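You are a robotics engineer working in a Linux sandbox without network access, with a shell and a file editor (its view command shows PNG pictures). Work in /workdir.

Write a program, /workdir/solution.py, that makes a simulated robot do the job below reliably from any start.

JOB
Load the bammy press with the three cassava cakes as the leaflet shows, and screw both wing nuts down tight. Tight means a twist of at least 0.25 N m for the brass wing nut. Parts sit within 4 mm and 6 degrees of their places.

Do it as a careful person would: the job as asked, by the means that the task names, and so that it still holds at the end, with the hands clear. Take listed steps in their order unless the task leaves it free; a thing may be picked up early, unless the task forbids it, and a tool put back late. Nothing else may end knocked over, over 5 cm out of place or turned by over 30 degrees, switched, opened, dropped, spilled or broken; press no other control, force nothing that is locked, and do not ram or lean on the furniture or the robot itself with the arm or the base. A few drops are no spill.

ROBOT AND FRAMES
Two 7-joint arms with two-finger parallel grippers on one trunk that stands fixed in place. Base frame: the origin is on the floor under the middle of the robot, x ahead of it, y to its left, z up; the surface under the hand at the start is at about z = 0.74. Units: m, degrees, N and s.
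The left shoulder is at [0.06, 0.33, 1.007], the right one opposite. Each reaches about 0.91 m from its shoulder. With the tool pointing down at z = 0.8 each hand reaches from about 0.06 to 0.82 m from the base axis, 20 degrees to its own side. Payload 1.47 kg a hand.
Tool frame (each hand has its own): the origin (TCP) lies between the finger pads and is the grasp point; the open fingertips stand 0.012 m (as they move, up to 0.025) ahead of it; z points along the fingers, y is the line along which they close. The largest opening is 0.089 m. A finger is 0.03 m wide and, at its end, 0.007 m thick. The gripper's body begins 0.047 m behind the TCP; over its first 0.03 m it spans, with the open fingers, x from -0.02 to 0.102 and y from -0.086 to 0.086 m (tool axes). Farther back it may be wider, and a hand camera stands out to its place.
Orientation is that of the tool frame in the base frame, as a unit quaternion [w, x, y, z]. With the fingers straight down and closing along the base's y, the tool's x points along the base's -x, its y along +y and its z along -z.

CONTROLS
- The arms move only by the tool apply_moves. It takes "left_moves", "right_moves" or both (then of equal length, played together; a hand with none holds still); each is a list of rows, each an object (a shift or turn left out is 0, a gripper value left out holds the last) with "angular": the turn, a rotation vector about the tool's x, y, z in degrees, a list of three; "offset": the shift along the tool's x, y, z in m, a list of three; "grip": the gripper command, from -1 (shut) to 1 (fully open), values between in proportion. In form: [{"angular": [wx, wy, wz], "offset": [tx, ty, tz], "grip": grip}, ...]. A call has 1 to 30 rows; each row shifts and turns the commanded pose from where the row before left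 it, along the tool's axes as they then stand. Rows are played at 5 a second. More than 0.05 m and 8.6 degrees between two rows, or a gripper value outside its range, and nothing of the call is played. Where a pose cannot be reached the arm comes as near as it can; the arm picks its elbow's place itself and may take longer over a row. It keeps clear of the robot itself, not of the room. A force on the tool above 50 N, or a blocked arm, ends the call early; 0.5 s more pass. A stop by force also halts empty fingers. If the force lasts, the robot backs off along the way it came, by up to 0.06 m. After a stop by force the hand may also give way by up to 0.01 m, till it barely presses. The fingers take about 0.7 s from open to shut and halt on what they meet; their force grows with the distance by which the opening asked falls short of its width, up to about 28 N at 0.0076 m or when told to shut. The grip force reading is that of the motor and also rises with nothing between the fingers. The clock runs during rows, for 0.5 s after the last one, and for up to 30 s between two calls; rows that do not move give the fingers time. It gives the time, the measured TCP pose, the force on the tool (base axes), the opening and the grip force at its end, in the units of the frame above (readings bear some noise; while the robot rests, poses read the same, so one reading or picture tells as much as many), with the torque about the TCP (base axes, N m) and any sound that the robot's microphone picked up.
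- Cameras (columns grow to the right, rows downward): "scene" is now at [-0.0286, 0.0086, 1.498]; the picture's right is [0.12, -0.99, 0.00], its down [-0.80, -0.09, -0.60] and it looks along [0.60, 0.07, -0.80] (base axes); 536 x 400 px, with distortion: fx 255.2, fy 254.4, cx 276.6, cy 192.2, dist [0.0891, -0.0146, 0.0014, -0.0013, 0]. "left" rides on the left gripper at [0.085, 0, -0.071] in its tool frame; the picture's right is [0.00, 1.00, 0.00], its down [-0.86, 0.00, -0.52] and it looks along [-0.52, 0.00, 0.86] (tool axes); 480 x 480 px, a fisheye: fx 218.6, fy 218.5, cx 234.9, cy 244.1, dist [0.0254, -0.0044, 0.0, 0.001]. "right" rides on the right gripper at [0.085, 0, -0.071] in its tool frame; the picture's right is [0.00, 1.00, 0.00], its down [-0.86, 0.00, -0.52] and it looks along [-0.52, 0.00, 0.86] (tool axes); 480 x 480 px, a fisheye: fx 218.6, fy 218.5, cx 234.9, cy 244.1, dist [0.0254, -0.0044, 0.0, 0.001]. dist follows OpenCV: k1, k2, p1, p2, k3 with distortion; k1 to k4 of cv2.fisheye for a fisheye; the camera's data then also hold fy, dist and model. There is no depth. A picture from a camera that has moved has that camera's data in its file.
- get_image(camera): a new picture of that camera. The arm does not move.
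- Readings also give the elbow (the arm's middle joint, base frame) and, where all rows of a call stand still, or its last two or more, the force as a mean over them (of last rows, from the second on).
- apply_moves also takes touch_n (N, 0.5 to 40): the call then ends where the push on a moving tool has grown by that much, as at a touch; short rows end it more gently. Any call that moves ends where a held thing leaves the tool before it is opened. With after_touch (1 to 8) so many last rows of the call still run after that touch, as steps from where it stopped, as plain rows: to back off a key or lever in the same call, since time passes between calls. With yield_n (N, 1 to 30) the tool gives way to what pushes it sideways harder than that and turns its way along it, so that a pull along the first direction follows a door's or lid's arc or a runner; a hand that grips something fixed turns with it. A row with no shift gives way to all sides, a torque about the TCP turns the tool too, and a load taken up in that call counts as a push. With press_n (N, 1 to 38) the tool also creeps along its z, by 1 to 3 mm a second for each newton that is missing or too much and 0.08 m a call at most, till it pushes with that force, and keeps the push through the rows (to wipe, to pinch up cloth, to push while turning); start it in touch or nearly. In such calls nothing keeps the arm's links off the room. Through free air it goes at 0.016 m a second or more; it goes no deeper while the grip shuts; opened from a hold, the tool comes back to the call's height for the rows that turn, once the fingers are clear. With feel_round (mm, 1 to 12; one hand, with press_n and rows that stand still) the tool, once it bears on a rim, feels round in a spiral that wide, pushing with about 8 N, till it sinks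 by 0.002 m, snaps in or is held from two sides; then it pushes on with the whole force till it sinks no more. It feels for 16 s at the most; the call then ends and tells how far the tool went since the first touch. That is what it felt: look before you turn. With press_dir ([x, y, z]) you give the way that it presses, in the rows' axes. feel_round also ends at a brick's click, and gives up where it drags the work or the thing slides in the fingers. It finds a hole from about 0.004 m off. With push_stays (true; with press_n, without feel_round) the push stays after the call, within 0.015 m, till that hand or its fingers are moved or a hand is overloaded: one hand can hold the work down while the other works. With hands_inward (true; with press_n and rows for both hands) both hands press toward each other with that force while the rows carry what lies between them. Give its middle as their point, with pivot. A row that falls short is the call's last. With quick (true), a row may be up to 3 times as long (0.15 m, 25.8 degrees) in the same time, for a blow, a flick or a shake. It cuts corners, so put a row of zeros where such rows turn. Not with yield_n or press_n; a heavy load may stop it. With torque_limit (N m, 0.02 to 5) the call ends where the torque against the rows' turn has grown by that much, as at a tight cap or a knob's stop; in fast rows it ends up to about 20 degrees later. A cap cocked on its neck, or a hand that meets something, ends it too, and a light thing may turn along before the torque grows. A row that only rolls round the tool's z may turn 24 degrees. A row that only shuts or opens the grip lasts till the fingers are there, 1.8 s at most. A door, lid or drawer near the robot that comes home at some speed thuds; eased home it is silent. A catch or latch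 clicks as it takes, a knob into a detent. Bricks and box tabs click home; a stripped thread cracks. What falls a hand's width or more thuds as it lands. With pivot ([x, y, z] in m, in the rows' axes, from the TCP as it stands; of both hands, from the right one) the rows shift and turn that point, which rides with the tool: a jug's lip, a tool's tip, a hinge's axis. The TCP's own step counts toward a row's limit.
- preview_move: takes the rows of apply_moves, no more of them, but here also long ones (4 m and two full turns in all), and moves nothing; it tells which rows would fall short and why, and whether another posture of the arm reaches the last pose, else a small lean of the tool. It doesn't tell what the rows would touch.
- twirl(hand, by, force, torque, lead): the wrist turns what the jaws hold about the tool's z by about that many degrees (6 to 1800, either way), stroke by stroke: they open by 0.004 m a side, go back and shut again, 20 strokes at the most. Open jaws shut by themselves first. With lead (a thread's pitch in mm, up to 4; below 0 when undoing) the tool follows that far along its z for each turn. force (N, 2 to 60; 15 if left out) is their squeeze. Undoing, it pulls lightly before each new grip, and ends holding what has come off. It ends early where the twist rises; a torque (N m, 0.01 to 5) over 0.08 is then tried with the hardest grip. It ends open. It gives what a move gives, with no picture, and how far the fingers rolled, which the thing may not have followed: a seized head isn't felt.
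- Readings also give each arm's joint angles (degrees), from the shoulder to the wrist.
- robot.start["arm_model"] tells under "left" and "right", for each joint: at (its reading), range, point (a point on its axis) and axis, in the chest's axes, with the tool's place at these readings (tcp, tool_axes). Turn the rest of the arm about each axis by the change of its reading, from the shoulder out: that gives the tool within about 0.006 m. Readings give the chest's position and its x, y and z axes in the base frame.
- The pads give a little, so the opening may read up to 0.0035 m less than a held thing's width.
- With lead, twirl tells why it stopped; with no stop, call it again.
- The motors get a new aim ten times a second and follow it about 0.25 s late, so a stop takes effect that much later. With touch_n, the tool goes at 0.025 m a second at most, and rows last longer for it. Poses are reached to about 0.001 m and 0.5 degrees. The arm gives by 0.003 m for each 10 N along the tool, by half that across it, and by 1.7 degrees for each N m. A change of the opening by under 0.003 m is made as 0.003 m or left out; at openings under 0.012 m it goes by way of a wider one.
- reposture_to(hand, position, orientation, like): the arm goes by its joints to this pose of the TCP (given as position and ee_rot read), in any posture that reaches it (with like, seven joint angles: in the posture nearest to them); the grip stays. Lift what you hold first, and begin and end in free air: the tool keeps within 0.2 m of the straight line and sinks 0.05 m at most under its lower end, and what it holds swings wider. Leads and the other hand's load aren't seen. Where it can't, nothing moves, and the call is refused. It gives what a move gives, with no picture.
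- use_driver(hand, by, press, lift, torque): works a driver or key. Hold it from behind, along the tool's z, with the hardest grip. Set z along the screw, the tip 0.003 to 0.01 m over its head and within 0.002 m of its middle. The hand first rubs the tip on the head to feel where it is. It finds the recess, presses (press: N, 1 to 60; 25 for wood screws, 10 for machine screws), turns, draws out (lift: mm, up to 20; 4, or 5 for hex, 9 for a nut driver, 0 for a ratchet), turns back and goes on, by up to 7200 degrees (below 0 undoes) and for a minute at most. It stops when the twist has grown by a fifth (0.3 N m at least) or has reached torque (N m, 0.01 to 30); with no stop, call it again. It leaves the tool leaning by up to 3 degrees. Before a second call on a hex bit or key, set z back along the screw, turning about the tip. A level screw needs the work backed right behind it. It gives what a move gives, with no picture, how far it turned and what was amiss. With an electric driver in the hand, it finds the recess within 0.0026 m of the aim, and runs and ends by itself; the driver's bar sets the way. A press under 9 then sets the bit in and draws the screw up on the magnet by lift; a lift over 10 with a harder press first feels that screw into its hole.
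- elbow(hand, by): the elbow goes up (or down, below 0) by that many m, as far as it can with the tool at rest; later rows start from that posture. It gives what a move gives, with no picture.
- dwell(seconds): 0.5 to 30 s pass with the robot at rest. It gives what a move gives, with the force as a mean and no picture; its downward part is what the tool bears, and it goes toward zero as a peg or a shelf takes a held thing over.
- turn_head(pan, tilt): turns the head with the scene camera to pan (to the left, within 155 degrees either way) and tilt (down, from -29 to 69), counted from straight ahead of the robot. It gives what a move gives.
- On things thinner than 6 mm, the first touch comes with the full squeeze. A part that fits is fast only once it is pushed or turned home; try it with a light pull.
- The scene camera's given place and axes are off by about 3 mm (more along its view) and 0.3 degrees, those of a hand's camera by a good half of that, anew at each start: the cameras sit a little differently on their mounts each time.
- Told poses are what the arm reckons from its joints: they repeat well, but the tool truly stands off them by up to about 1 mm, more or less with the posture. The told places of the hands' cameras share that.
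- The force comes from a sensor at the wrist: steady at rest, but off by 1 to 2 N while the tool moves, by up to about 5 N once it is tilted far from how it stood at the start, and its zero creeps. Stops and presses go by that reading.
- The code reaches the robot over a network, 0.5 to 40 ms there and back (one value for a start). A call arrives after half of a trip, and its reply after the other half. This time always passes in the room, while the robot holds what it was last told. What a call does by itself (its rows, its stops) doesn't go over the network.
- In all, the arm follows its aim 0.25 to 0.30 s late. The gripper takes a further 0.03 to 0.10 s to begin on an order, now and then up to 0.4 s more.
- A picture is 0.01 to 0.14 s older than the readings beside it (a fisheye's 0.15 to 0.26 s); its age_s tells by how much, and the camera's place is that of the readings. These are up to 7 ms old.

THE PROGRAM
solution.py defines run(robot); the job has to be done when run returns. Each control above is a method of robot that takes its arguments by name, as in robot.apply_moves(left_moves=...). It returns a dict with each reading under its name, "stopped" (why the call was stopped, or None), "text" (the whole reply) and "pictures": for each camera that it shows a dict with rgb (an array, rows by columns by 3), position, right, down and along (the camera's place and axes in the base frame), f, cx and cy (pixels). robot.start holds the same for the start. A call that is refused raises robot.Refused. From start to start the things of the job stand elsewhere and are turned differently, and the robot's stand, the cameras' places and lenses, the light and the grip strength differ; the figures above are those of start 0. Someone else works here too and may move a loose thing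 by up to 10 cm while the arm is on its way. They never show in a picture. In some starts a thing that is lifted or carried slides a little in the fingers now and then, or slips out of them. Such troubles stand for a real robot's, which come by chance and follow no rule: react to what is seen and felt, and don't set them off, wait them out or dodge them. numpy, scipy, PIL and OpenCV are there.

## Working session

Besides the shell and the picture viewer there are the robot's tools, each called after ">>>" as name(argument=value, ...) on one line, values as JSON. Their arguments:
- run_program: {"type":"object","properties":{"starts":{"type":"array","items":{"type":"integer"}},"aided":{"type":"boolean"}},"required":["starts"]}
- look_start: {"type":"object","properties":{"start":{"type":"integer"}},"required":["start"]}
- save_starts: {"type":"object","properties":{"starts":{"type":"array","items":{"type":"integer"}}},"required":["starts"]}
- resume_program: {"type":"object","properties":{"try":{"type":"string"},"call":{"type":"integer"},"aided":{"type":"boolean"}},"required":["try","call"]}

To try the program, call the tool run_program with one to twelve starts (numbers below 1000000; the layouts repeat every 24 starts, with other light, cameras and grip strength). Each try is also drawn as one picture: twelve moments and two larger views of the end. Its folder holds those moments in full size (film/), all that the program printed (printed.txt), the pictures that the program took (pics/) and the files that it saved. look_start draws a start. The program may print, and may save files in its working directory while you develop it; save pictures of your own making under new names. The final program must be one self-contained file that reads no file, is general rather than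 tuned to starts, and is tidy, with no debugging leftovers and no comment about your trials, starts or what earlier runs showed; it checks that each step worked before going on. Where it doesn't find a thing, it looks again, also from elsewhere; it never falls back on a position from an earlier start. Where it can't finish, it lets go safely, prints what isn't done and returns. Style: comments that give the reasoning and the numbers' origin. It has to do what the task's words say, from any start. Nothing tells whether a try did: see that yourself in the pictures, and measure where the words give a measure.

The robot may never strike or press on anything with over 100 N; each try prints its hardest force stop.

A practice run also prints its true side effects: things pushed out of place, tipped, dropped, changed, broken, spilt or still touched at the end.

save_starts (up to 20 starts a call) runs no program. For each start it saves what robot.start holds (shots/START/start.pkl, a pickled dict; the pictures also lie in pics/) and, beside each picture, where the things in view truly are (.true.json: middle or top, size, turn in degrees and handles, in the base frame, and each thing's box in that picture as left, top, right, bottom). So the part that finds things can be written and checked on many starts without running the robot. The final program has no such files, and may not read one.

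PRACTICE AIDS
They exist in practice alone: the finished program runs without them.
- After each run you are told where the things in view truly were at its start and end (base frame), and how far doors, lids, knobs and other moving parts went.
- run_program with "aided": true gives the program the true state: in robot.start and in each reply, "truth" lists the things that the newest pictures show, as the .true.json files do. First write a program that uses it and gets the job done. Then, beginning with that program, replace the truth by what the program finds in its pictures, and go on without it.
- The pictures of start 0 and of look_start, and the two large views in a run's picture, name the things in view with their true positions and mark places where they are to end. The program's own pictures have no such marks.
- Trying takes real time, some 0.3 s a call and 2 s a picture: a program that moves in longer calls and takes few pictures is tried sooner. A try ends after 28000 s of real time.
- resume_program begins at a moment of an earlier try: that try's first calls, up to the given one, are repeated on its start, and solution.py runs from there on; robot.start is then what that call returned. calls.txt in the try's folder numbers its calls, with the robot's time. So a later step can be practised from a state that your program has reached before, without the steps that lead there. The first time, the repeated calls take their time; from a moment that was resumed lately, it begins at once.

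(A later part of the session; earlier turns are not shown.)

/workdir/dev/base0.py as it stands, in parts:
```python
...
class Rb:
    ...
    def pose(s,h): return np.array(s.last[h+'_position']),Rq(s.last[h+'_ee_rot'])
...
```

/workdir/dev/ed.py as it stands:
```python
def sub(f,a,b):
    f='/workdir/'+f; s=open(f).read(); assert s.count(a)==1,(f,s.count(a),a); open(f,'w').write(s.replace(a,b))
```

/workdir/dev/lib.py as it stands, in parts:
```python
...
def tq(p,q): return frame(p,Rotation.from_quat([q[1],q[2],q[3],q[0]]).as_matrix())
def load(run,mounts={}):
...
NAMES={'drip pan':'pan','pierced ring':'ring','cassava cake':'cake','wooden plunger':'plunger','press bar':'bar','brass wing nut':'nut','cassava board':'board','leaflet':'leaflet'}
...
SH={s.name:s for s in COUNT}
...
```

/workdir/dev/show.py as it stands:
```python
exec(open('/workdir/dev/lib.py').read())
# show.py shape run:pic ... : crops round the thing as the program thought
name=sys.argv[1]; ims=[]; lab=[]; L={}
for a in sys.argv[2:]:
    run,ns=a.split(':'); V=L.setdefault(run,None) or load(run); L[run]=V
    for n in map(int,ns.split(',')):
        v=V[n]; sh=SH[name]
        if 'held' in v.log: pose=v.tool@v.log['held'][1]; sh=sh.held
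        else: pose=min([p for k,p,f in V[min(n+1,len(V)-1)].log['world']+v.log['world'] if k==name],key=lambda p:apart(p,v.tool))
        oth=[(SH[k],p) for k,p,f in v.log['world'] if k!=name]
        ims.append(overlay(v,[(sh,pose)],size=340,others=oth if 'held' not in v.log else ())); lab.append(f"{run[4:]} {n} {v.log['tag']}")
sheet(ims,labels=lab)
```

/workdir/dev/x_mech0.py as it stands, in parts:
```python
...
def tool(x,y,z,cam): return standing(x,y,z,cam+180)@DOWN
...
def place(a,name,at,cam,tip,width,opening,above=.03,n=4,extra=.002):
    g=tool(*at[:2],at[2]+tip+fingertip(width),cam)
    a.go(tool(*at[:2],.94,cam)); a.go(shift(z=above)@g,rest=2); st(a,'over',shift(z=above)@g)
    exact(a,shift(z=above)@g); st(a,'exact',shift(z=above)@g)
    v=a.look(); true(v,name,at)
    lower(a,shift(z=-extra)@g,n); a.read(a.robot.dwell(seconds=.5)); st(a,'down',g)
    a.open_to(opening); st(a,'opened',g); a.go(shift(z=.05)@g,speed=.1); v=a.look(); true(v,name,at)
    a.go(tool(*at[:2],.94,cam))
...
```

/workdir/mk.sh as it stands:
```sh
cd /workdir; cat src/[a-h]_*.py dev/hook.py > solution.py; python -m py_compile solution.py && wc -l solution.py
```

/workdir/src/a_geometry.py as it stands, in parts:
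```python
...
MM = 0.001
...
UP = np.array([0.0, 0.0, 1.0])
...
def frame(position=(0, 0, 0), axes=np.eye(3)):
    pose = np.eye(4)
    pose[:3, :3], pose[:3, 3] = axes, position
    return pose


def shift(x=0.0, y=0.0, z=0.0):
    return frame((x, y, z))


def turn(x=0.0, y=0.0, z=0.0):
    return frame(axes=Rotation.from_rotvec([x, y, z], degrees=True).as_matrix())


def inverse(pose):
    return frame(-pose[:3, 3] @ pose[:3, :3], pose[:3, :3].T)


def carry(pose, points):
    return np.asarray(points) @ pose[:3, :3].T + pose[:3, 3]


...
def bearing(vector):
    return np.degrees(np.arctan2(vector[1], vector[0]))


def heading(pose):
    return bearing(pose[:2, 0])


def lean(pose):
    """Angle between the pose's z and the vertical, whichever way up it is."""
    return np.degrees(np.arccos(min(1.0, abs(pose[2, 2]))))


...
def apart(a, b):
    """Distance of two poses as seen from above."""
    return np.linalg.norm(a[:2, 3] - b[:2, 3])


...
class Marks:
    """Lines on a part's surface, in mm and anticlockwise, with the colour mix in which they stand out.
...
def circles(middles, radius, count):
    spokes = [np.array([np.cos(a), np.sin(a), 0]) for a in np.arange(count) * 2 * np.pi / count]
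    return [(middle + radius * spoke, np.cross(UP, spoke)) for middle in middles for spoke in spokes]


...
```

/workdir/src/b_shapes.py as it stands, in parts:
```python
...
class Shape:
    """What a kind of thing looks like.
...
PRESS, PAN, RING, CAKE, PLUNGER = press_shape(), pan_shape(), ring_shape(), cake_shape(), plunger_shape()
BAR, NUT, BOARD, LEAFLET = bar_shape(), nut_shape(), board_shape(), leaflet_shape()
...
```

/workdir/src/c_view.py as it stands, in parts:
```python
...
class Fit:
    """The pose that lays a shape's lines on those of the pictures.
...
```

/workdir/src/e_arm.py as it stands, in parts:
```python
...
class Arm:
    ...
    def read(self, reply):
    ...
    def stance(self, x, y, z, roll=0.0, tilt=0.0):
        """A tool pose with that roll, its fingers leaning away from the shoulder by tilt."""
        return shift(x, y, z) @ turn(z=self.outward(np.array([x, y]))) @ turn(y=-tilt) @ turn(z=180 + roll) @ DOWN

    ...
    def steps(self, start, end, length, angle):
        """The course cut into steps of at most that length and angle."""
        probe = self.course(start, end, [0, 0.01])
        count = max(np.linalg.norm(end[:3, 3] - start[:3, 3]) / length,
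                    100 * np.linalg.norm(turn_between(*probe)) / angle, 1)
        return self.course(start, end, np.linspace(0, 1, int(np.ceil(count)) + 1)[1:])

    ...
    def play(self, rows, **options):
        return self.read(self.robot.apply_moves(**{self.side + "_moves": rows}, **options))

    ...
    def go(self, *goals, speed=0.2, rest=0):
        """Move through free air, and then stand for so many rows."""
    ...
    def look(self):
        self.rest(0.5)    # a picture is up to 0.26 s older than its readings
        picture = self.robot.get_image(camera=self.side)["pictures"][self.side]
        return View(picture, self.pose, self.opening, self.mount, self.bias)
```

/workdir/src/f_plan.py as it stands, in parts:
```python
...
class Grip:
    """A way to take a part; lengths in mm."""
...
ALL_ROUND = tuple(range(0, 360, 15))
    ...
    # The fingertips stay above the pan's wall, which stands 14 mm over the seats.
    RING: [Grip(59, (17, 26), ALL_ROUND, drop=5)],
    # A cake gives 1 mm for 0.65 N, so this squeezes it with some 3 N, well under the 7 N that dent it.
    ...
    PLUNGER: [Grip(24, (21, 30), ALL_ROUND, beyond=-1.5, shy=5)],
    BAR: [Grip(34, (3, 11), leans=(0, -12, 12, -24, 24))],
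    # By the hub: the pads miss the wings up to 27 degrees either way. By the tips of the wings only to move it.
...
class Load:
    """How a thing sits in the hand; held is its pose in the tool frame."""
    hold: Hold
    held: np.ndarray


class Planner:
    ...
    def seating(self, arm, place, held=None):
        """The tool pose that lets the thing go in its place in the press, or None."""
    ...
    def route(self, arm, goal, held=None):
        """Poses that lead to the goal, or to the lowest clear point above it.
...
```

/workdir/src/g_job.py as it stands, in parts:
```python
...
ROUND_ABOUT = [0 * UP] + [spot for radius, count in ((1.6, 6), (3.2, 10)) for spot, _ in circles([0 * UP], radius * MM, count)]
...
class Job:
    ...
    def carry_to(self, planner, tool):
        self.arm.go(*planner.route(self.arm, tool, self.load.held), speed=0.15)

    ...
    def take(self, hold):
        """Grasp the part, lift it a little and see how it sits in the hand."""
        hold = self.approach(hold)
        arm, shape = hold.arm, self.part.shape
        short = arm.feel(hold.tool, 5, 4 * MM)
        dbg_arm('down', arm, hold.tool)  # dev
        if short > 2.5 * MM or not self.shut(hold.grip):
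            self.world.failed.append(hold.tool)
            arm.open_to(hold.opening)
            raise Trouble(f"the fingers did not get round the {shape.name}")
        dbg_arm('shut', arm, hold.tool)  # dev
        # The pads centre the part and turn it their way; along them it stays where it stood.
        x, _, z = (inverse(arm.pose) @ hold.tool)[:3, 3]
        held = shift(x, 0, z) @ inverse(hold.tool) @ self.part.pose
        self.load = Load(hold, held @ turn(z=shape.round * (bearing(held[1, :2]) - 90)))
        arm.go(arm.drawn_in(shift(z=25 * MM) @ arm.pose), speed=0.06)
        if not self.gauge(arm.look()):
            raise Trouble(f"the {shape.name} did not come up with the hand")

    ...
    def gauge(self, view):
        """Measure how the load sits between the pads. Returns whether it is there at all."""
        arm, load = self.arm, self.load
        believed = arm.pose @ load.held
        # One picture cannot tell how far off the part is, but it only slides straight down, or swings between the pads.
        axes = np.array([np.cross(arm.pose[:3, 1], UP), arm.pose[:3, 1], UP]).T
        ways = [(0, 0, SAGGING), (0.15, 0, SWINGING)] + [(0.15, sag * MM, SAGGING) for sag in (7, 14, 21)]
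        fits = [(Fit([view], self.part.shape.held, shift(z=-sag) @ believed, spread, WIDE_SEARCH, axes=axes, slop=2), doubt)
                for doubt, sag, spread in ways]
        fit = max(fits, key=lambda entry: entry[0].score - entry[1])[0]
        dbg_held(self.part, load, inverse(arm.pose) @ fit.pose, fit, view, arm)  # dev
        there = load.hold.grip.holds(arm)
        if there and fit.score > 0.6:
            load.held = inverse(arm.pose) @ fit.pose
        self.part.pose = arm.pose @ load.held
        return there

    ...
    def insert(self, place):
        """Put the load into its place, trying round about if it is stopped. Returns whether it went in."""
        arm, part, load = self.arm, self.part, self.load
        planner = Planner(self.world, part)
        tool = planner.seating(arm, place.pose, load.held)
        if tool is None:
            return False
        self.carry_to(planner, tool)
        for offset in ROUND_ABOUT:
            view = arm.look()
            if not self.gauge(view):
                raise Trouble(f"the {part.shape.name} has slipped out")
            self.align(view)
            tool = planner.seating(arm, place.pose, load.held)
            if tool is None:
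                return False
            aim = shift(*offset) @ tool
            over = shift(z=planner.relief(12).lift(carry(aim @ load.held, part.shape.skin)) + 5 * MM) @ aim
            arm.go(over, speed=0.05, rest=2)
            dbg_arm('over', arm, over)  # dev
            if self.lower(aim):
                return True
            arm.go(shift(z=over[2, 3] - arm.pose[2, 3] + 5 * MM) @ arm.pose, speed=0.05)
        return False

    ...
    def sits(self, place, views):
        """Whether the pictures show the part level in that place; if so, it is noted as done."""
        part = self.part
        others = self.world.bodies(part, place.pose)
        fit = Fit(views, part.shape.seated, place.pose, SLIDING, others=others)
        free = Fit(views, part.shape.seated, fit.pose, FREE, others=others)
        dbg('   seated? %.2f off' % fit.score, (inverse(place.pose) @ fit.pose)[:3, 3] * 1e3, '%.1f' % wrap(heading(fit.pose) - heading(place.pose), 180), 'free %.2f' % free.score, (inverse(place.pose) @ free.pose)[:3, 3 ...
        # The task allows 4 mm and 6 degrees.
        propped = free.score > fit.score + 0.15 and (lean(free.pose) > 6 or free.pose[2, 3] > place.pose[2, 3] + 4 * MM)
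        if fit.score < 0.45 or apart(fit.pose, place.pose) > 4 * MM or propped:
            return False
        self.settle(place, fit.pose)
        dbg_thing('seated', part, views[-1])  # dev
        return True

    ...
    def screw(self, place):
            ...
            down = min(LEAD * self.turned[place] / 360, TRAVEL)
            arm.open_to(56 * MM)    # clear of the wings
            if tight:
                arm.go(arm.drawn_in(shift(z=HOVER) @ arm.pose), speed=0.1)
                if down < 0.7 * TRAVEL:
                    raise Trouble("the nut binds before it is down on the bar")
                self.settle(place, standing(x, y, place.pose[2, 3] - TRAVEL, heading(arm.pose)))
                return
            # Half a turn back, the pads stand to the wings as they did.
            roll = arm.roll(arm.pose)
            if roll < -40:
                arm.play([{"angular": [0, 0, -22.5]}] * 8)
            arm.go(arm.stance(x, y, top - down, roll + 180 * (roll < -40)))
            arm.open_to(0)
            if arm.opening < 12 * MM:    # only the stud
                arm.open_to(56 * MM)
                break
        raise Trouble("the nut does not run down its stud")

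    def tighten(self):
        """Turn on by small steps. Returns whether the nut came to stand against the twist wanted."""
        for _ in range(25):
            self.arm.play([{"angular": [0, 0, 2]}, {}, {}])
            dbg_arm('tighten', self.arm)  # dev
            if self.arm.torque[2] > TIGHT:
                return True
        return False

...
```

View /workdir/v/a.png

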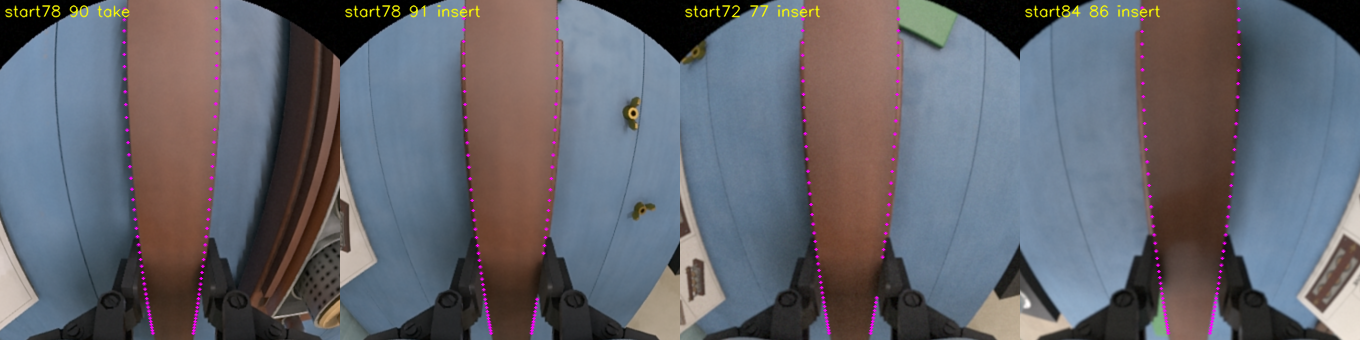

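```bash
cd /workdir; cat > dev/t5.py <<'EOF'
exec(open('/workdir/dev/lib.py').read())
# real shifts of held parts between looks (truth only)
for r in sys.argv[1:]:
    L=pickle.load(open(f'/workdir/runs/{r}/log.pkl','rb')); prev=None
    for n,l in enumerate(L):
        if 'held' not in l: prev=None; continue
        h=l['hand']; T=l['bias']@tq(l['last'][h+'_position'],l['last'][h+'_ee_rot']); name,held=l['held']; sh=SH[name]
        t=[t for t in l['truth'] if NAMES.get(t['name'])==name]
        if not t or l['last'][h+'_grasp_force']<.6: continue
        t=min(t,key=lambda t:np.linalg.norm(t['centre']-T[:3,3])); p=carry(inverse(T),t['centre'])
        if prev is None or l['tag']=='take': prev=carry(held,UP*sh.height/2)
        d=(p-prev)*1e3; prev=p
        if np.abs(d).max()>3.2: print(r[-7:],n,l['tag'],name,d.round(1),'tilt',t['tilt'],'pitch %.0f'%lean(T),'w %.1f'%(l['last'][h+'_gripper_width']*1e3))
EOF
python dev/t5.py $(cd runs; ls -d 014_* 017_* 020_*); awk '/== plunger/{c++} c==1' runs/020_start72/debug.txt | head -12 | cut -c1-150
```

```text
start28 24 recover ring [ 49.2 -20.1  27.9] tilt 0 pitch 0 w 0.0
start28 74 take plunger [ 2.8  0.5 14.4] tilt 1 pitch 0 w 23.6
start34 44 insert ring [-0.4  0.7  6. ] tilt 0 pitch 0 w 57.7
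start34 52 recover ring [ 39.  -20.2  26.7] tilt 0 pitch 0 w 0.0
start43 46 recover cake [0.8 0.4 6.6] tilt 0 pitch 0 w 44.8
start50 79 take plunger [ 3.5 -1.1 -0.4] tilt 0 pitch 0 w 24.0
start50 80 insert plunger [-1.9  3.7  0.1] tilt 1 pitch 1 w 24.0
start50 113 insert nut [-1.8  2.3  5. ] tilt 0 pitch 0 w 16.4
start58 56 take cake [-0.6  1.2  5.7] tilt 0 pitch 12 w 42.9
start58 60 insert cake [-0.8 -1.6  6. ] tilt 0 pitch 0 w 42.9
start58 80 take plunger [ 1.3  0.3 17.9] tilt 1 pitch 0 w 23.7
start72 47 insert cake [ 6.1  0.3 -1.4] tilt 1 pitch 0 w 43.2
start72 57 insert plunger [-0.3  0.1  4.1] tilt 1 pitch 1 w 23.7
start72 62 insert plunger [5.4 0.7 0.4] tilt 1 pitch 0 w 23.9
start72 125 take nut [ 1.9 -4.   0.1] tilt 0 pitch 24 w 16.8
start72 129 insert nut [4.3 3.1 0.2] tilt 0 pitch 0 w 17.7
start73 52 insert cake [-3.4 -0.5  0.5] tilt 0 pitch 0 w 42.0
start75 46 insert cake [ 0.1 -4.6  0. ] tilt 2 pitch 1 w 42.4
start77 94 insert nut [0.4 0.3 5.7] tilt 0 pitch 0 w 17.3
start78 47 take cake [ 3.8 -2.9  1.2] tilt 0 pitch 24 w 43.1
start78 65 take cake [ 1.9 -3.7 -0.2] tilt 0 pitch 0 w 43.1
start78 66 insert cake [-0.   4.4  0.5] tilt 0 pitch 0 w 43.1
start78 80 take plunger [ 5.  -4.2 -0.6] tilt 0 pitch 0 w 23.9
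start78 111 insert bar [ 0.3  0.2 -7.3] tilt 1 pitch 8 w 34.1
start78 147 insert bar [ 2.5  0.5 -6.6] tilt 1 pitch 18 w 33.5
start79 86 insert plunger [1.9 3.8 0.1] tilt 0 pitch 0 w 23.6
start79 103 insert nut [-0.7  4.3  0.2] tilt 0 pitch 0 w 18.8
start80 19 recover pan [ 54.8 -13.4  26.4] tilt 0 pitch 0 w 0.0
start80 30 recover ring [-34.    1.4  30.7] tilt 0 pitch 0 w 0.0
start80 61 insert cake [-3.  -4.1 -0.5] tilt 0 pitch 0 w 42.9
start80 71 insert plunger [-2.4 -4.7  0.4] tilt 1 pitch 0 w 24.0
start80 98 insert nut [-2.1 -4.5  0.5] tilt 0 pitch 0 w 19.2
start80 101 insert nut [ 0.3 -0.2  8.9] tilt 0 pitch 0 w 4.1
start81 66 insert cake [ 3.6  1.2 -0.2] tilt 0 pitch 0 w 42.7
start81 78 insert plunger [ 3.5 -1.1  0.1] tilt 0 pitch 0 w 24.1
start81 90 insert plunger [ 3.2  1.  -0.3] tilt 0 pitch 0 w 24.1
start83 19 insert pan [-0.3  0.1  6.2] tilt 1 pitch 0 w 81.9
start84 42 insert cake [ 3.4 -1.8  0. ] tilt 0 pitch 0 w 43.2
start84 95 recover bar [-13.1   6.9  -0.7] tilt 4 pitch 4 w 63.2
start84 123 insert bar [-0.1  3.   5.1] tilt 5 pitch 4 w 35.6
start84 153 recover nut [ 31.6 -25.7  61.9] tilt 0 pitch 0 w 0.0
start86 61 take plunger [ 3.4 -0.9  0.1] tilt 0 pitch 0 w 24.0
start86 62 insert plunger [-3.8  3.3  0.1] tilt 0 pitch 0 w 24.0
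start86 77 recover nut [ 7.5 39.7 68.3] tilt 0 pitch 0 w 0.0
start86 90 insert nut [-0.2  0.7  3.2] tilt 5 pitch 0 w 16.5
== plunger [0.41 0.02 0.74] left square lean 0 cost 0.1 288.9
      pic 54 examine left #265 t=375
   measured 0.77 plunger 409.6 24.7 762.8 yaw 0.5 lean 0 | err -0.4 -1.3 -0.2 yaw 43 tilt 0
      pic 55 examine left #269 t=379
   measured 0.82 plunger 409.4 24.4 762.8 yaw 0.2 lean 0 | err -0.6 -1.6 -0.2 yaw 43 tilt 0
   down #271 t 383 w 40.0 sq 0.1 F 0.0 0.1 0.1 T -0.01 0.01 -0.01 err -0.3 -0.5 -0.5 | 0.1 0.3 -0.2  
   shut #272 t 384 w 23.7 sq 28.4 F 1.2 -0.2 2.4 T -0.06 0.01 -0.01 err 0.2 -0.7 0.3 | 0.1 -0.2 -0.2  
      pic 56 take left #275 t=386
   held 0.98 seen-thought -0.0 1.2 -0.0 | -0.0 -0.0 -0.0 | true-thought 2.2 -0.7 -0.3 tilt 0 w 23.7 sq 27.9
      pic 57 insert left #278 t=391
   held 0.59 seen-thought -0.0 -0.8 3.9 | 0.0 -0.0 0.0 | true-thought 1.9 -1.8 3.8 tilt 1 w 23.7 sq 28.1
   align 0.84 121 [-0.08  0.01]
```

```bash
cd /workdir; grep -h calibrated runs/020_start7[2389]/debug.txt | cut -c1-120; awk '/== plunger/{c++} c==2' runs/020_start72/debug.txt | grep -v "pic\|over\|shut\|down " | head -12 | cut -c1-130; python dev/show.py plunger 020_start72:59,60,61,62
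```

```text
calibrated left 0.91 [588.21 118.93] 89.96 [ 0.69  0.97 -3.67] [-0.14  0.07 -0.21]
calibrated right 0.84 [586.92 121.6 ] 89.91 [ 1.83 -0.4   1.  ] [-0.    0.04 -0.28]
calibrated left 0.92 [588.    70.69] 89.95 [ 0.48  1.8  -4.12] [-0.15  0.12  0.04]
calibrated right 0.73 [588.83  69.07] 89.92 [0.76 1.9  1.34] [-0.05  0.06 -0.21]
calibrated left 0.91 [587.12 218.3 ] 89.73 [ 0.87  1.55 -2.12] [-0.12 -0.09  0.12]
calibrated right 0.94 [587.36 221.16] 90.15 [ 1.77  1.5  -0.64] [ 0.03 -0.02 -0.09]
calibrated left 0.93 [586.77 118.93] 89.98 [ 1.5  -0.44 -2.9 ] [ 0.02 -0.08 -0.07]
calibrated right 0.74 [588.11 119.79] 89.86 [0.62 0.12 3.28] [0.07 0.04 0.16]
== plunger [ 0.69 -0.14  0.74] right square lean 0 cost 0.0 369.1
   measured 0.75 plunger 689.8 -141.7 762.8 yaw 1.0 lean 0 | err -0.2 -0.7 -0.2 yaw 129 tilt 0
   measured 0.85 plunger 689.6 -141.6 762.8 yaw 2.1 lean 0 | err -0.4 -0.6 -0.2 yaw 129 tilt 0
   held 0.83 seen-thought 0.0 -0.6 -0.6 | -0.0 0.0 -0.0 | true-thought 0.4 -2.1 -0.9 tilt 0 w 23.9 sq 26.8
   held 0.45 seen-thought -0.0 -0.7 -2.0 | 0.0 -0.0 -0.0 | true-thought 5.7 -0.8 0.1 tilt 1 w 23.9 sq 28.0
   align 0.99 132 [0.46 0.38]
   lowered #306 t 433 w 23.9 sq 28.1 F 0.7 0.0 -0.1 T -0.06 0.09 -0.01 err 0.5 0.2 16.2 | 0.2 -0.2 -0.1 stopped in row 6 (right ha
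   held 0.59 seen-thought 0.0 -0.4 5.7 | 0.0 0.0 -0.0 | true-thought 5.3 -0.7 -0.4 tilt 0 w 23.9 sq 28.1
   align 0.96 103 [-0.02  0.37]
   lowered #311 t 437 w 23.9 sq 27.6 F 1.0 0.4 -0.2 T -0.06 0.10 -0.01 err 0.2 -0.1 16.2 | 0.1 0.1 0.4 stopped in row 6 (right han
   held 0.57 seen-thought -0.0 -0.4 5.3 | 0.0 0.0 0.0 | true-thought 4.4 -0.4 -0.2 tilt 0 w 23.9 sq 27.7
   align 0.88 102 [-0.06 -0.05]
```

View /workdir/v/a.png

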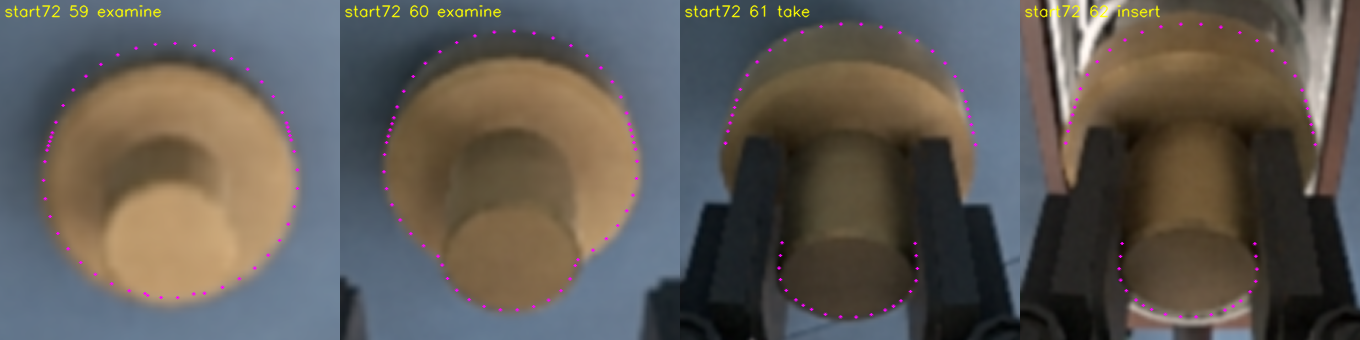

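```bash
cd /workdir; cat > dev/t6.py <<'EOF'
exec(open('/workdir/dev/lib.py').read())
r=sys.argv[1]; L=pickle.load(open(f'/workdir/runs/{r}/log.pkl','rb'))
for n,l in enumerate(L):
    if l['tag'] in('insert','advance') and n<int(sys.argv[2]):
        h=l['hand']; T0=tq(l['last'][h+'_position'],l['last'][h+'_ee_rot']); T=l['bias']@T0
        s=''
        if 'held' in l:
            name,held=l['held']; t=[t for t in l['truth'] if NAMES.get(t['name'])==name]
            if t: t=min(t,key=lambda t:np.linalg.norm(t['centre']-T[:3,3])); s='%s true-told %s'%(name,((t['centre']-carry(T0@held,UP*SH[name].height/2))*1e3).round(1))
        print(n,l['tag'],h,'y %.0f yaw %.0f'%(T[1,3]*1e3,heading(T)),'bias',((T-T0)[:2,3]*1e3).round(1),s)
EOF
python dev/t6.py 020_start72 64; grep "seated " runs/020_start72/debug.txt | head -9 | cut -c1-100
```

```text
19 insert left y 119 yaw -90 bias [0. 0.] pan true-told [ 0.3 -1.1 -0.3]
20 advance left y 120 yaw -90 bias [0. 0.] 
24 insert left y 195 yaw -90 bias [-0.  -0.2] ring true-told [ 1.1 -1.   0.5]
25 advance left y 195 yaw -90 bias [-0.  -0.2] 
29 insert left y 117 yaw -90 bias [ 0.  -0.4] ring true-told [ 0.7 -1.7 -0.3]
30 advance left y 118 yaw -90 bias [ 0.2 -0.1] 
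37 insert left y 44 yaw 90 bias [-0.2 -0.1] ring true-told [-1.7  0.5 -0.1]
38 advance left y 42 yaw 90 bias [-0.5 -0.1] 
42 insert left y 194 yaw 90 bias [-0.3  0.8] cake true-told [-1.1  1.2  0.4]
43 advance left y 195 yaw 90 bias [-0.5  0.4] 
47 insert right y 119 yaw 90 bias [ 1.3 -2.7] cake true-told [0.1 2.5 1. ]
48 advance right y 119 yaw 90 bias [ 0.8 -2. ] 
52 insert right y 43 yaw 90 bias [ 0.8 -2. ] cake true-told [-0.  -0.   0.2]
53 advance right y 45 yaw 90 bias [ 0.8 -2. ] 
57 insert left y 193 yaw 90 bias [-0.2  0.2] plunger true-told [-1.9  2.1 -3.8]
58 advance left y 194 yaw 90 bias [-0.3  0.2] 
62 insert right y 119 yaw 90 bias [ 0.6 -2.4] plunger true-told [-0.2  3.4 -0.1]
63 insert right y 118 yaw 90 bias [ 1.1 -2. ] plunger true-told [0.4 3.4 0.4]
   seated pan 589.1 118.8 779.0 yaw 90.0 lean 0 | err 0.1 -0.2 0.0 yaw -90 tilt 0
   seated ring 589.4 194.0 793.0 yaw 90.0 lean 0 | err 0.4 -0.0 0.0 yaw -32 tilt 0
   seated ring 588.9 118.8 793.0 yaw 90.0 lean 0 | err -0.1 -0.2 0.0 yaw 33 tilt 0
   seated ring 588.5 42.0 793.0 yaw 90.0 lean 0 | err 0.5 -1.0 0.0 yaw 105 tilt 0
   seated cake 590.0 193.4 785.0 yaw 90.0 lean 0 | err 0.0 -1.6 0.0 yaw -60 tilt 0
   seated cake 589.6 119.4 785.0 yaw 90.0 lean 0 | err 0.6 -1.6 0.0 yaw 78 tilt 0
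   seated cake 588.6 42.4 785.0 yaw 90.0 lean 0 | err 0.6 -1.6 0.0 yaw 32 tilt 0
   seated plunger 587.6 193.5 818.8 yaw 90.1 lean 0 | err 0.6 -2.5 -0.2 yaw 102 tilt 0
   seated plunger 589.1 118.7 818.8 yaw 90.2 lean 0 | err 1.1 -2.3 -0.2 yaw -105 tilt 0
```

```bash
cd /workdir; cat > dev/t7.py <<'EOF'
exec(open('/workdir/dev/lib.py').read())
# does aligning on the rings too bring the held part nearer to its ring?
R=[]
for r in sys.argv[1:]:
    V=load(r)
    for n,v in enumerate(V):
        l=v.log
        if l['tag']!='insert' or V[n-1].log['tag']=='insert' or l['held'][0] not in('cake','plunger'): continue
        name,held=l['held']; sh=SH[name]
        press=[p for k,p,f in l['world'] if k=='press'][0]
        things=[(SH[k],p) for k,p,f in l['world'] if k!='press' and f]+[(sh,v.tool@held)]
        rings=[p for k,p,f in l['world'] if k=='ring' and f]
        ring=min(rings,key=lambda p:apart(p,v.tool))
        def true(nm,p):
            t=[t for t in l['truth'] if NAMES.get(t['name'])==nm and np.linalg.norm(t['centre'][:2]-p[:2,3])<.02 and (nm=='ring' or t['centre'][2]>.81)]
            return np.array(t[0]['centre'][:2]) if t else None
        a,b=true(name,v.tool@held),true('ring',ring)
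        if a is None or b is None: continue
        row=[]
        for use in (0,1):
            marks=PRESS.marks+[Marks(circles([carry(inverse(press),p[:3,3])/MM+(0,0,38) for p in rings],27.9,36),RING.marks[0].mix,2.5)]*use
            f=Fit([v],Shape('p',PRESS.solids,marks=marks),press,(2*MM,2*MM,1e-6,1e-4,1e-4,.3),others=things)
            spot=carry(inverse(press),v.tool[:3,3]); c=(carry(press,spot)-carry(f.pose,spot))[:2]
            row+=[*((a-b)-((v.tool@held)[:2,3]+c-ring[:2,3]))*1e3,f.score]
        R.append(row+[name=='cake'])
R=np.array(R); np.set_printoptions(precision=2)
for k in(1,0):
    Q=R[R[:,6]==k]; print(len(Q),'rms',np.sqrt((Q[:,[0,1,3,4]]**2).mean(0)),'max',abs(Q[:,[0,1,3,4]]).max(0),'score min/med',Q[:,[2,5]].min(0),np.median(Q[:,[2,5]],0))
print(R[abs(R[:,[0,1,3,4]]).max(1)>2.8])
EOF
time python dev/t7.py $(cd runs; ls -d 017_* 020_*)
```

```text
45 rms [1.01 1.52 0.97 1.43] max [2.85 4.81 2.64 4.31] score min/med [0.   0.46] [0.91 0.79]
45 rms [1.03 1.93 1.03 1.72] max [2.69 4.83 2.66 4.18] score min/med [0.81 0.72] [0.98 0.81]
[[-0.55 -4.81  0.88 -1.2  -2.99  0.62  1.  ]
 [-0.82 -3.42  1.   -0.88 -2.09  0.8   0.  ]
 [ 0.12  4.4   0.85  0.16  4.31  0.71  1.  ]
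 [-1.33  4.18  0.99 -1.38  4.18  0.82  0.  ]
 [ 0.56 -3.13  0.95  0.55 -3.1   0.79  0.  ]
 [-0.52 -3.4   0.98 -0.54 -3.59  0.89  0.  ]
 [ 1.43 -4.83  0.98  1.39 -3.84  0.73  0.  ]
 [ 0.86  3.3   0.95  0.89  2.65  0.88  0.  ]
 [ 2.85 -0.39  0.87  2.64 -0.48  0.84  1.  ]]
real	0m25.959s
user	0m22.620s
sys	0m3.490s
```

```bash
cd /workdir; grep -B4 -A4 "at 50 N" runs/020_start72/debug.txt | cut -c1-150;  grep -B3 -A3 "at 50 N" runs/020_start75/debug.txt | cut -c1-150; grep -B7 "at 60 N" runs/020_start84/debug.txt | head -8| cut -c1-150
```

```text
   tighten #853 t 1132 w 16.3 sq 27.7 F -1.4 -2.1 7.4 T -0.14 0.04 0.00   
   tighten #854 t 1133 w 16.3 sq 27.4 F -2.3 -2.8 8.4 T -0.16 0.16 0.20   
   tighten #855 t 1134 w 16.3 sq 28.1 F -1.1 -2.1 6.9 T -0.06 -0.05 0.31   
   tighten #856 t 1136 w 16.3 sq 28.1 F -1.8 -3.2 8.5 T -0.31 0.17 0.29   
   STOPPED apply_moves #859 stopped in row 1 (right hand): the force on the tool passed its limit at 50 N (the readings are from after the stop); the 
   stroke 13 #861 t 1141 w 19.1 sq 27.8 F 0.5 0.3 2.3 T -0.03 0.05 -0.21 err -1.0 -2.3 -9.1 | -0.0 -0.0 0.1 stopped in row 2 (right hand): the torque 
   tighten #862 t 1142 w 19.1 sq 27.5 F 0.2 -0.1 2.6 T -0.02 0.05 -0.11   
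   tighten #863 t 1143 w 18.9 sq 27.7 F 0.4 0.1 2.4 T -0.05 0.07 -0.06   
   tighten #864 t 1144 w 18.4 sq 28.0 F 0.3 -0.1 2.6 T -0.06 0.06 0.03   
   tighten #644 t 890 w 16.8 sq 27.9 F -1.3 -0.1 7.0 T 0.00 -0.01 0.30   
   tighten #645 t 891 w 16.8 sq 27.8 F -1.5 -0.5 7.3 T 0.10 -0.08 0.31   
   tighten #646 t 892 w 16.8 sq 28.4 F -1.4 -0.3 7.4 T -0.07 0.06 0.38   
   STOPPED apply_moves #649 stopped in row 1 (left hand): the force on the tool passed its limit at 50 N (the readings are from after the stop); the c
   stroke 13 #651 t 898 w 19.1 sq 27.2 F 0.0 -0.6 2.5 T 0.12 0.02 -0.19 err -0.9 -0.2 -6.6 | -0.1 0.1 0.0 stopped in row 2 (left hand): the torque gre
   tighten #652 t 899 w 18.9 sq 27.9 F -1.2 -0.6 3.4 T 0.15 0.03 -0.03   
   tighten #653 t 900 w 18.9 sq 27.9 F -1.4 -0.6 3.4 T 0.14 0.00 -0.05   
   held 0.78 seen-thought 0.3 0.3 -0.3 | -0.1 1.6 0.5 | true-thought 1.8 1.3 5.7 tilt 4 w 34.0 sq 27.9
   align 1.00 41 [ 0.01 -0.27]
   over #470 t 642 w 34.0 sq 27.7 F -3.9 -1.5 0.0 T 0.10 0.19 0.67 err -1.4 0.6 0.5 | 0.1 0.2 -0.8  
   lowered #471 t 643 w 34.0 sq 27.9 F -2.1 -1.0 -0.7 T 0.09 0.12 0.38 err -0.1 0.5 38.4 | 0.1 -0.0 -1.1 stopped in row 4 (right hand): the force on t
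      pic 94 insert right #474 t=645
   held 0.71 seen-thought -0.1 -0.5 -1.8 | 0.0 0.0 0.0 | true-thought 2.2 1.1 6.0 tilt 3 w 34.0 sq 28.1
   align 0.98 47 [ 0.08 -0.23]
   STOPPED apply_moves #475 stopped in row 12 (right hand): the force on the tool passed its limit at 60 N (the readings are from after the stop); the
```

```bash
cd /workdir; for s in 72 75; do grep -B32 -A9 "at 50 N" runs/020_start$s/debug.txt | awk '/stroke/{print; next} /tighten/{printf "%s/%s/%s ", $6,$12,$16} END{print ""}' | cut -c1-700; done; grep -h "^ *stroke 1[123]" runs/020_start8[0135]/debug.txt | sed 's/.*err//' | cut -c1-22 | tr '\n' ';'; python dev/sum.py $(cd runs; ls -d 020_*) | grep -o "s!.*" | sed 's/T//g' | cut -c1-90
```

```text
   stroke 6 #801 t 1061 w 17.9 sq 27.6 F 0.1 -4.1 1.2 T -0.21 -0.07 0.02 err 1.4 -3.5 -4.6 | -0.1 0.2 0.3  
   stroke 7 #806 t 1069 w 17.7 sq 28.1 F 2.2 -3.6 0.6 T -0.12 -0.03 0.02 err 1.5 -3.3 -3.9 | -0.2 0.4 0.2  
   stroke 8 #811 t 1077 w 17.9 sq 28.0 F -0.8 -4.6 0.7 T -0.12 0.04 0.01 err 1.2 -2.9 -5.4 | -0.3 0.3 0.2  
   stroke 9 #816 t 1085 w 17.7 sq 28.2 F 2.6 -2.6 0.7 T -0.10 -0.02 0.03 err 1.3 -3.4 -5.6 | 0.3 0.1 0.3  
   stroke 10 #821 t 1092 w 17.9 sq 27.8 F 1.4 -2.8 -0.1 T -0.08 0.01 0.01 err 1.3 -3.1 -7.2 | -0.1 0.5 0.1  
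   stroke 11 #826 t 1100 w 17.9 sq 28.3 F 0.1 -4.7 2.1 T -0.12 0.09 0.02 err 1.4 -3.2 -7.2 | 0.1 0.4 0.2  
   stroke 12 #831 t 1107 w 17.3 sq 27.9 F -0.5 0.1 2.8 T -0.04 0.06 -0.13 err 1.4 0.2 -5.9 | 0.2 0.1 0.1 stopped in row 4 (right hand): the torque grew by  
17.7/3.0/0.15 17.7/2.9/0.15 17.7/3.0/0.15 17.7/3.1/0.18 17.7/3.3/0.17 17.7/4.2/0.14 17.9/4.1/0.11 17.9/4.0/0.12 17.9/4.0/0.12 17.9/4.2/0.12 17.9/4.3/0.10 17.9/5.1/0.11 17.7/5.4/0.07 17.7/5.5/0.08 17.7/5.8/0.07 17.7/5.0/0.05 17.3/5.4/0.02 17.3/5.5/-0.02 17.3/7.0/-0.03 16.8/6.8/-0.06 16.8/7.2/-0.06 16.3/7.4/0.00 16.3/8.4/0.20 16.3/6.9/0.31 16.3/8.5/0.29    stroke 13 #861 t 1141 w 19.1 sq 27.8 F 0.5 0.3 2.3 T -0.03 0.05 -0.21 err -1.0 -2.3 -9.1 | -0.0 -0.0 0.1 stopped in row 2 (right hand): the torque grew by  
19.1/2.6/-0.11 18.9/2.4/-0.06 18.4/2.6/0.03 18.4/2.7/0.19 18.9/3.8/0.30 19.1/3.3/0.58 
   stroke 6 #591 t 816 w 18.5 sq 27.7 F -2.3 -3.5 2.0 T 0.08 0.04 0.06 err -1.7 -1.4 -4.0 | -0.1 0.3 0.0  
   stroke 7 #596 t 824 w 18.5 sq 27.5 F -4.0 -0.3 1.7 T 0.09 0.09 0.06 err -1.3 -0.5 -4.5 | -0.2 0.0 0.1  
   stroke 8 #601 t 832 w 18.9 sq 28.5 F -2.4 -2.1 0.0 T 0.05 0.04 0.06 err -1.8 -0.9 -5.6 | -0.1 -0.1 0.2  
   stroke 9 #606 t 840 w 18.5 sq 27.9 F -4.8 -0.7 1.0 T 0.11 0.16 0.06 err -1.6 -0.9 -6.1 | -0.3 -0.2 0.2  
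   stroke 10 #611 t 848 w 18.5 sq 27.7 F -4.2 0.0 1.8 T 0.09 0.06 0.04 err -1.4 -0.4 -6.5 | -0.1 -0.2 0.2  
   stroke 11 #616 t 856 w 18.5 sq 28.0 F -3.9 -3.2 2.5 T 0.02 0.09 0.05 err -1.9 -1.4 -6.7 | -0.1 -0.1 0.2  
   stroke 12 #621 t 863 w 17.6 sq 27.8 F -1.5 1.9 4.8 T 0.17 0.14 -0.22 err -0.3 1.5 -4.2 | -0.1 0.2 -0.1 stopped in row 3 (left hand): the torque grew by t 
17.6/3.7/0.18 17.6/3.9/0.17 17.6/5.4/0.19 18.1/5.2/0.17 18.1/5.4/0.16 18.1/5.5/0.17 18.1/5.8/0.17 18.1/5.5/0.14 18.1/5.4/0.12 18.1/7.4/0.12 18.1/6.9/0.10 18.1/7.0/0.10 18.1/7.0/0.07 18.1/6.2/0.07 17.6/6.4/0.05 17.6/5.9/0.02 17.2/6.0/-0.04 17.2/5.7/0.00 17.2/7.6/-0.03 16.8/7.2/-0.06 16.4/7.3/0.08 16.8/7.7/0.24 16.8/7.0/0.30 16.8/7.3/0.31 16.8/7.4/0.38    stroke 13 #651 t 898 w 19.1 sq 27.2 F 0.0 -0.6 2.5 T 0.12 0.02 -0.19 err -0.9 -0.2 -6.6 | -0.1 0.1 0.0 stopped in row 2 (left hand): the torque grew by t 
18.9/3.4/-0.03 18.9/3.4/-0.05 18.5/3.3/-0.13 18.1/4.1/-0.04 18.1/4.1/0.05 18.1/4.4/0.22 18.5/5.0/0.53 
 -0.9 0.3 -6.9 | 0.1 0; -0.1 1.9 -4.0 | 0.2 0; -0.1 0.0 -8.3 | 0.5 0; 0.4 2.2 -5.4 | 0.2 -0; -0.0 0.0 -6.3 | 0.4 0; -0.3 1.9 -7.3 | -0.4 ; -0.7 0.7 -6.4 | 0.1 0; 0.2 -1.4 -6.9 | -0.1 ; -0.3 0.7 -6.2 | 0.2 0; -0.3 0.2 -6.9 | 0.2 -; -0.2 0.1 -6.7 | -0.0 ; 0.4 0.9 -7.0 | 0.3 -0; 0.5 1.0 -6.3 | -0.4 0; -0.6 0.2 -7.1 | -0.4 ; -0.6 0.1 -6.0 | 0.0 0; 0.7 -0.8 -6.5 | 0.3 -; 0.8 0.2 -4.1 | -0.3 0;s!12 .. -0.10 .. 0.24 0.47 
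s!12 0.15 0.15 0.15 0.18 0.17 0.14 0.11 0.12 0.12 0.12 0.10 0.11 .. 0.20 0.31 0.29 s!13 -0
s!12 .. -0.11 .. 0.10 0.37 0.59 
s!12 .. 0.15 0.20 0.19 0.18 0.17 0.18 0.16 0.14 0.13 0.10 0.12 0.10 .. 0.17 0.29 s!13 .. -
s!12 0.18 0.17 0.19 0.17 0.16 0.17 0.17 0.14 0.12 0.12 0.10 0.10 .. 0.24 0.30 0.31 0.38 s!
s!12 0.16 0.20 0.18 0.17 0.19 0.16 0.15 0.14 0.12 0.11 0.10 .. 0.57
s!12 .. 0.17 0.61 
s!12 .. 0.10 0.19 0.47
s!12 .. 0.30 0.44 
s!12 .. -0.10 .. 0.15 0.24 0.72
s!12 .. 0.14 0.19 0.19 0.16 0.15 0.13 0.13 0.12 0.12 0.12 .. 0.19 0.26 0.27 s!13 .. -0.11 
s!11 0.14 0.18 0.18 0.15 0.14 0.13 0.12 0.10 0.10 .. 0.21 0.20 0.25 0.29 s!12 .. 0.34 0.53
s!12 .. 0.42 0.68 
s!12 .. 0.15 0.51
s!12 .. 0.39 0.45 
s!12 .. 0.17 0.34 0.42 0.51
s!12 .. -0.10 .. 0.33 0.52 
s!12 0.11 0.16 0.16 0.22 0.23 0.20 0.19 0.19 0.17 0.18 0.16 .. 0.16 0.13 0.10 0.10 .. 0.20
s!12 .. 0.12 0.45 
s!12 .. 0.25 0.34 0.38 0.45
s!12 .. 0.24 0.30 0.36 0.36 0.42 0.47 
s!12 0.14 0.13 0.13 0.12 0.12 .. 0.10 .. 0.18 0.23 0.27 0.26 0.40 0.45
```

```bash
cd /workdir; python - <<'EOF'
import sys; sys.path.insert(0,'dev')
from ed import sub
g='src/g_job.py'
sub(g,'''        tool = planner.seating(arm, place.pose, load.held)
        if tool is None:
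            return False
        self.carry_to(planner, tool)
        for offset in ROUND_ABOUT:
            view = arm.look()
''','''        # Right over the press, the bar's edges cannot be told from the plank's; so they are looked at from beside it.
        lookout = shift(-0.12, 0, 0.025) if part.shape is BAR else np.eye(4)
        for offset in ROUND_ABOUT:
            tool = planner.seating(arm, place.pose, load.held)
            if tool is None:
                return False
            self.carry_to(planner, lookout @ tool)
            view = arm.look()
''')
sub(g,'''            arm.go(over, speed=0.05, rest=2)
''','''            arm.go(*planner.route(arm, aim, load.held), over, speed=0.1, rest=2)
''')
sub(g,'''over[2, 3] - arm.pose[2, 3] + 5 * MM) @ arm.pose, speed=0.05)''','''over[2, 3] - arm.pose[2, 3] + 15 * MM) @ arm.pose, speed=0.05)''')
sub(g,'''        self.load = Load(hold, held @ turn(z=shape.round * (bearing(held[1, :2]) - 90)))
''','''        held = held @ turn(z=shape.round * (bearing(held[1, :2]) - 90))
        self.load = Load(hold, held, held)
''')
sub(g,'''        if there and fit.score > 0.6:
''','''        risen = (fit.pose - arm.pose @ load.taken)[2, 3]    # if so, the fit has caught lines of something behind it
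        if there and fit.score > 0.6 and risen < 2.5 * MM:
''')
sub('src/f_plan.py','''    """How a thing sits in the hand; held is its pose in the tool frame."""
    hold: Hold
    held: np.ndarray
''','''    """How a thing sits in the hand: its pose in the tool frame as it was taken, and as it is held now."""
    hold: Hold
    taken: np.ndarray
    held: np.ndarray
''')
sub('src/f_plan.py','''    BAR: [Grip(34, (3, 11), leans=(0, -12, 12, -24, 24))],''','''    # The studs stand 35 mm over its seat: well down that way, both are in their holes.
    BAR: [Grip(34, (3, 11), leans=(0, -12, 12, -24, 24), shy=10)],''')
sub(g,'''            # Half a turn back, the pads stand to the wings as they did.
            roll = arm.roll(arm.pose)
            if roll < -40:
                arm.play([{"angular": [0, 0, -22.5]}] * 8)
            arm.go(arm.stance(x, y, top - down, roll + 180 * (roll < -40)))
''','''            # Half a turn back, the pads stand to the wings as they did; it is more if they have slipped up against them.
            roll, back = arm.roll(arm.pose), 200 if stopped else 180
            arm.play([{"angular": [0, 0, -back / 9]}] * 9)
            arm.go(arm.stance(x, y, top - down, roll + back))
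''')
sub(g,'''        """Turn on by small steps. Returns whether the nut came to stand against the twist wanted."""
        for _ in range(25):
            self.arm.play([{"angular": [0, 0, 2]}, {}, {}])
''','''        """Turn on by small steps as far as the wrist goes. Returns whether the nut stood against the twist wanted.

        The pads first slip round the hub, for up to 55 degrees, till they bear on the wings.
        """
        for _ in range(int(self.arm.roll(self.arm.pose) + Arm.ROLL_LIMIT) // 2):
            self.arm.play([{"angular": [0, 0, 2]}, {}, {}])
''')
EOF
python dev/sum.py 020_start79 | grep "not seen" | cut -c1-500; python dev/sum.py 020_start80 020_start86 020_start73 020_start81| grep "<!!" | cut -c1-420; grep -n "plunger \[ 0.5[78] -0.28" -B3 runs/020_start75/debug.txt | grep "pic\|plunger" | cut -c1-100
```

```text
p20 ring [0.56 0.37] left  z4.1 P3.1 ?0.51(1.4,-0.5) free0.86 z2.9 l6 <!!  the ring is not seen to sit in its place> ?0.47(-0.4,-0.9) free0.76 z3.5 l3 
p15 pan [0.38 0.37] left  <!!  the left arm  ( 8  held thing left the tool> h0.29(0.0,0.2,1.5;0.0,-0.0,0.0 T55.9,-15.1,26.0;0) <found pan [0.4  0.32 0.75] lean 0> 
p26 ring [0.53 0.39] left  <!!  the left arm  ( 15  held thing left the tool> h0.00(0.0,0.0,0.1;-0.0,0.0,0.0 T-35.2,0.5,31.1;0) <found ring [0.37 0.18 0.76] lean 0> 
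p80 bar [ 0.8  -0.03] right  lean 27 cost 5.0 <gone bar [ 0.8  -0.03  0.75] 0.34 10> <found bar [0.75 0.03 0.75] lean 0> <!!  the bar is not where it was> 
p94 nut [ 0.7  -0.14] right  h0.94(-0.0,-1.4,-2.3;0.0,0.0,-0.0 T-1.4,-3.5,0.3;0) z7.9 P5.9 U15.2 z7.7 P7.7 U15.6 z2.8 P2.6 U11.0 h0.71(-0.0,0.0,9.0;-0.0,0.0,0.0 T-1.7,-0.7,10.7;0) <!!  the nut has slipped out> h0.71(-0.0,-0.0,9.0;-0.0,0.0,0.0 T-1.7,-0.7,10.7;0) <hunted ('0.78', array([588.7 , -77.56, 872.56]), 'lean 1')> <hunted nut 588.6 -77.8 884.3 yaw 55.6 lean 1 | err 0.6 0.2 0.3 yaw -124 tilt 0> s.. s!11 T0.14 T
p73 nut [0.72 0.31] left  <!!  the left arm  ( 9  held thing left the tool> h0.00(0.0,0.0,0.1;-0.0,0.0,-0.0 T8.8,38.5,68.1;0) <found nut [0.68 0.42 0.75] lean 0> 
p28 ring [0.65 0.32] left  <gone ring [0.65 0.32 0.76] 0.11 8> <found ring [0.64 0.41 0.76] lean 0> <!!  the ring is not where it was> 
p69 plunger [ 0.71 -0.41] right  <gone plunger [ 0.71 -0.41  0.76] 0.75 12> <found plunger [ 0.71 -0.4   0.76] lean 0> <!!  the plunger is not where it was> 
p15 pan [0.54 0.5] left  <gone pan [0.54 0.5  0.75] 0.11 8> <found pan [0.6  0.47 0.75] lean 0> <!!  the pan is not where it was> 
202-      pic 63 examine right #327 t=458
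203:      gone plunger [ 0.58 -0.28  0.76] 0.55 10
204-      odd plunger level 0.58 odd 0.82 0 deg
205:      found plunger [ 0.57 -0.28  0.76] lean 0
243-   seated plunger 590.8 95.8 818.8 yaw 90.4 lean 0 | err 1.8 -1.2 -0.2 yaw 111 tilt 0
244:== plunger [ 0.57 -0.28  0.74] right square lean 0 cost 0.1 513.9
245-      pic 73 examine right #379 t=520
246:      gone plunger [ 0.57 -0.28  0.76] 0.79 10
247:      found plunger [ 0.58 -0.28  0.76] lean 0
248-!! TROUBLE the plunger is not where it was
249:== plunger [ 0.58 -0.28  0.74] right square lean 0 cost 0.0 521.4
```

```bash
cd /workdir; python - <<'EOF'
import pickle
L=pickle.load(open('runs/020_start79/log.pkl','rb'))
last=None
for n,l in enumerate(L):
    for t in l['truth']:
        if t['name']=='pierced ring' and abs(t['centre'][1]-.196)<.01 and abs(t['centre'][0]-.588)<.01:
            s=(t['centre'],t['tilt'])
            if s!=last: print(n,l['tag'],s); last=s
EOF
grep -h "lowered" -B6 runs/020_*/debug.txt runs/017_*/debug.txt | grep "lowered" | awk '$6>55 && $6<61 {printf "%s ", $20}'; echo; grep -h "lowered" runs/020_*/debug.txt runs/017_*/debug.txt | awk '$6>80 {printf "%s ", $20}'; echo; grep -h "seated?" runs/020_*/debug.txt runs/017_*/debug.txt | tr -d '[]' | awk '{if ($2<0.62 || $9>$2+0.15) print $2,$4,$5,"free",$9,$12,$14}'
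```

```text
24 insert ([0.587, 0.194, 0.826], 0)
25 advance ([0.588, 0.194, 0.796], 6)
32 advance ([0.588, 0.195, 0.796], 6)
47 advance ([0.587, 0.197, 0.793], 0)
64 advance ([0.587, 0.196, 0.793], 0)
69 advance ([0.588, 0.195, 0.793], 0)
0.2 2.8 0.6 0.6 0.7 -0.3 0.8 0.6 1.3 0.1 -0.1 5.8 0.7 0.4 0.3 1.0 4.1 0.6 0.5 0.2 0.9 0.6 5.8 5.9 -0.0 0.6 1.5 0.7 0.7 0.9 5.8 5.5 5.6 -0.1 0.9 1.2 1.0 0.9 0.5 1.4 0.3 4.0 0.1 0.5 -0.3 1.4 0.6 1.1 1.6 1.0 1.3 
0.6 -0.3 -0.0 0.5 -0.6 -0.0 -0.3 0.1 4.6 -0.4 -0.4 -1.2 -0.5 0.2 -0.5 
0.62 0.34 1.38 free 0.82 -5.31 2.8
0.51 1.44 -0.46 free 0.86 2.9 6.3
0.47 -0.44 -0.93 free 0.76 3.54 3.0
0.58 0.8 -0.32 free 0.86 -5.1 1.8
0.65 1.35 2.68 free 0.89 -6.64 3.1
0.66 1.08 -0.01 free 0.85 -4.45 1.3
0.62 -1.64 -0.76 free 0.81 -2.82 2.7
0.58 0.59 1.05 free 0.81 -5.06 2.9
0.10 -5.79 -1.92 free 0.11 -1.4 3.1
0.06 2.75 0.47 free 0.09 0.97 5.8
0.10 3.09 0.85 free 0.10 -1.36 0.7
0.73 -0.53 -0.73 free 0.90 -2. 1.8
0.54 0.49 0.78 free 0.54 0.24 2.6
```

```bash
cd /workdir; python - <<'EOF'
import sys; sys.path.insert(0,'dev')
from ed import sub
g='src/g_job.py'
sub(g,'''        # The task allows 4 mm and 6 degrees.
        propped = free.score > fit.score + 0.15 and (lean(free.pose) > 6 or free.pose[2, 3] > place.pose[2, 3] + 4 * MM)
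        if fit.score < 0.45 or apart(fit.pose, place.pose) > 4 * MM or propped:
''','''        # The task allows 4 mm and 6 degrees; a ring caught on its collar stands 3 mm high and leans by just that.
        propped = free.score > fit.score + 0.15 and (lean(free.pose) > 4.5 or free.pose[2, 3] > place.pose[2, 3] + 2 * MM)
        if fit.score < 0.45 or apart(fit.pose, place.pose) > 4 * MM or propped:
''')
sub('src/f_plan.py','''    RING: [Grip(59, (17, 26), ALL_ROUND, drop=5)],''','''    RING: [Grip(59, (17, 26), ALL_ROUND, drop=5, shy=2.5)],''')
EOF
sh mk.sh
```

```text
1653 solution.py
```

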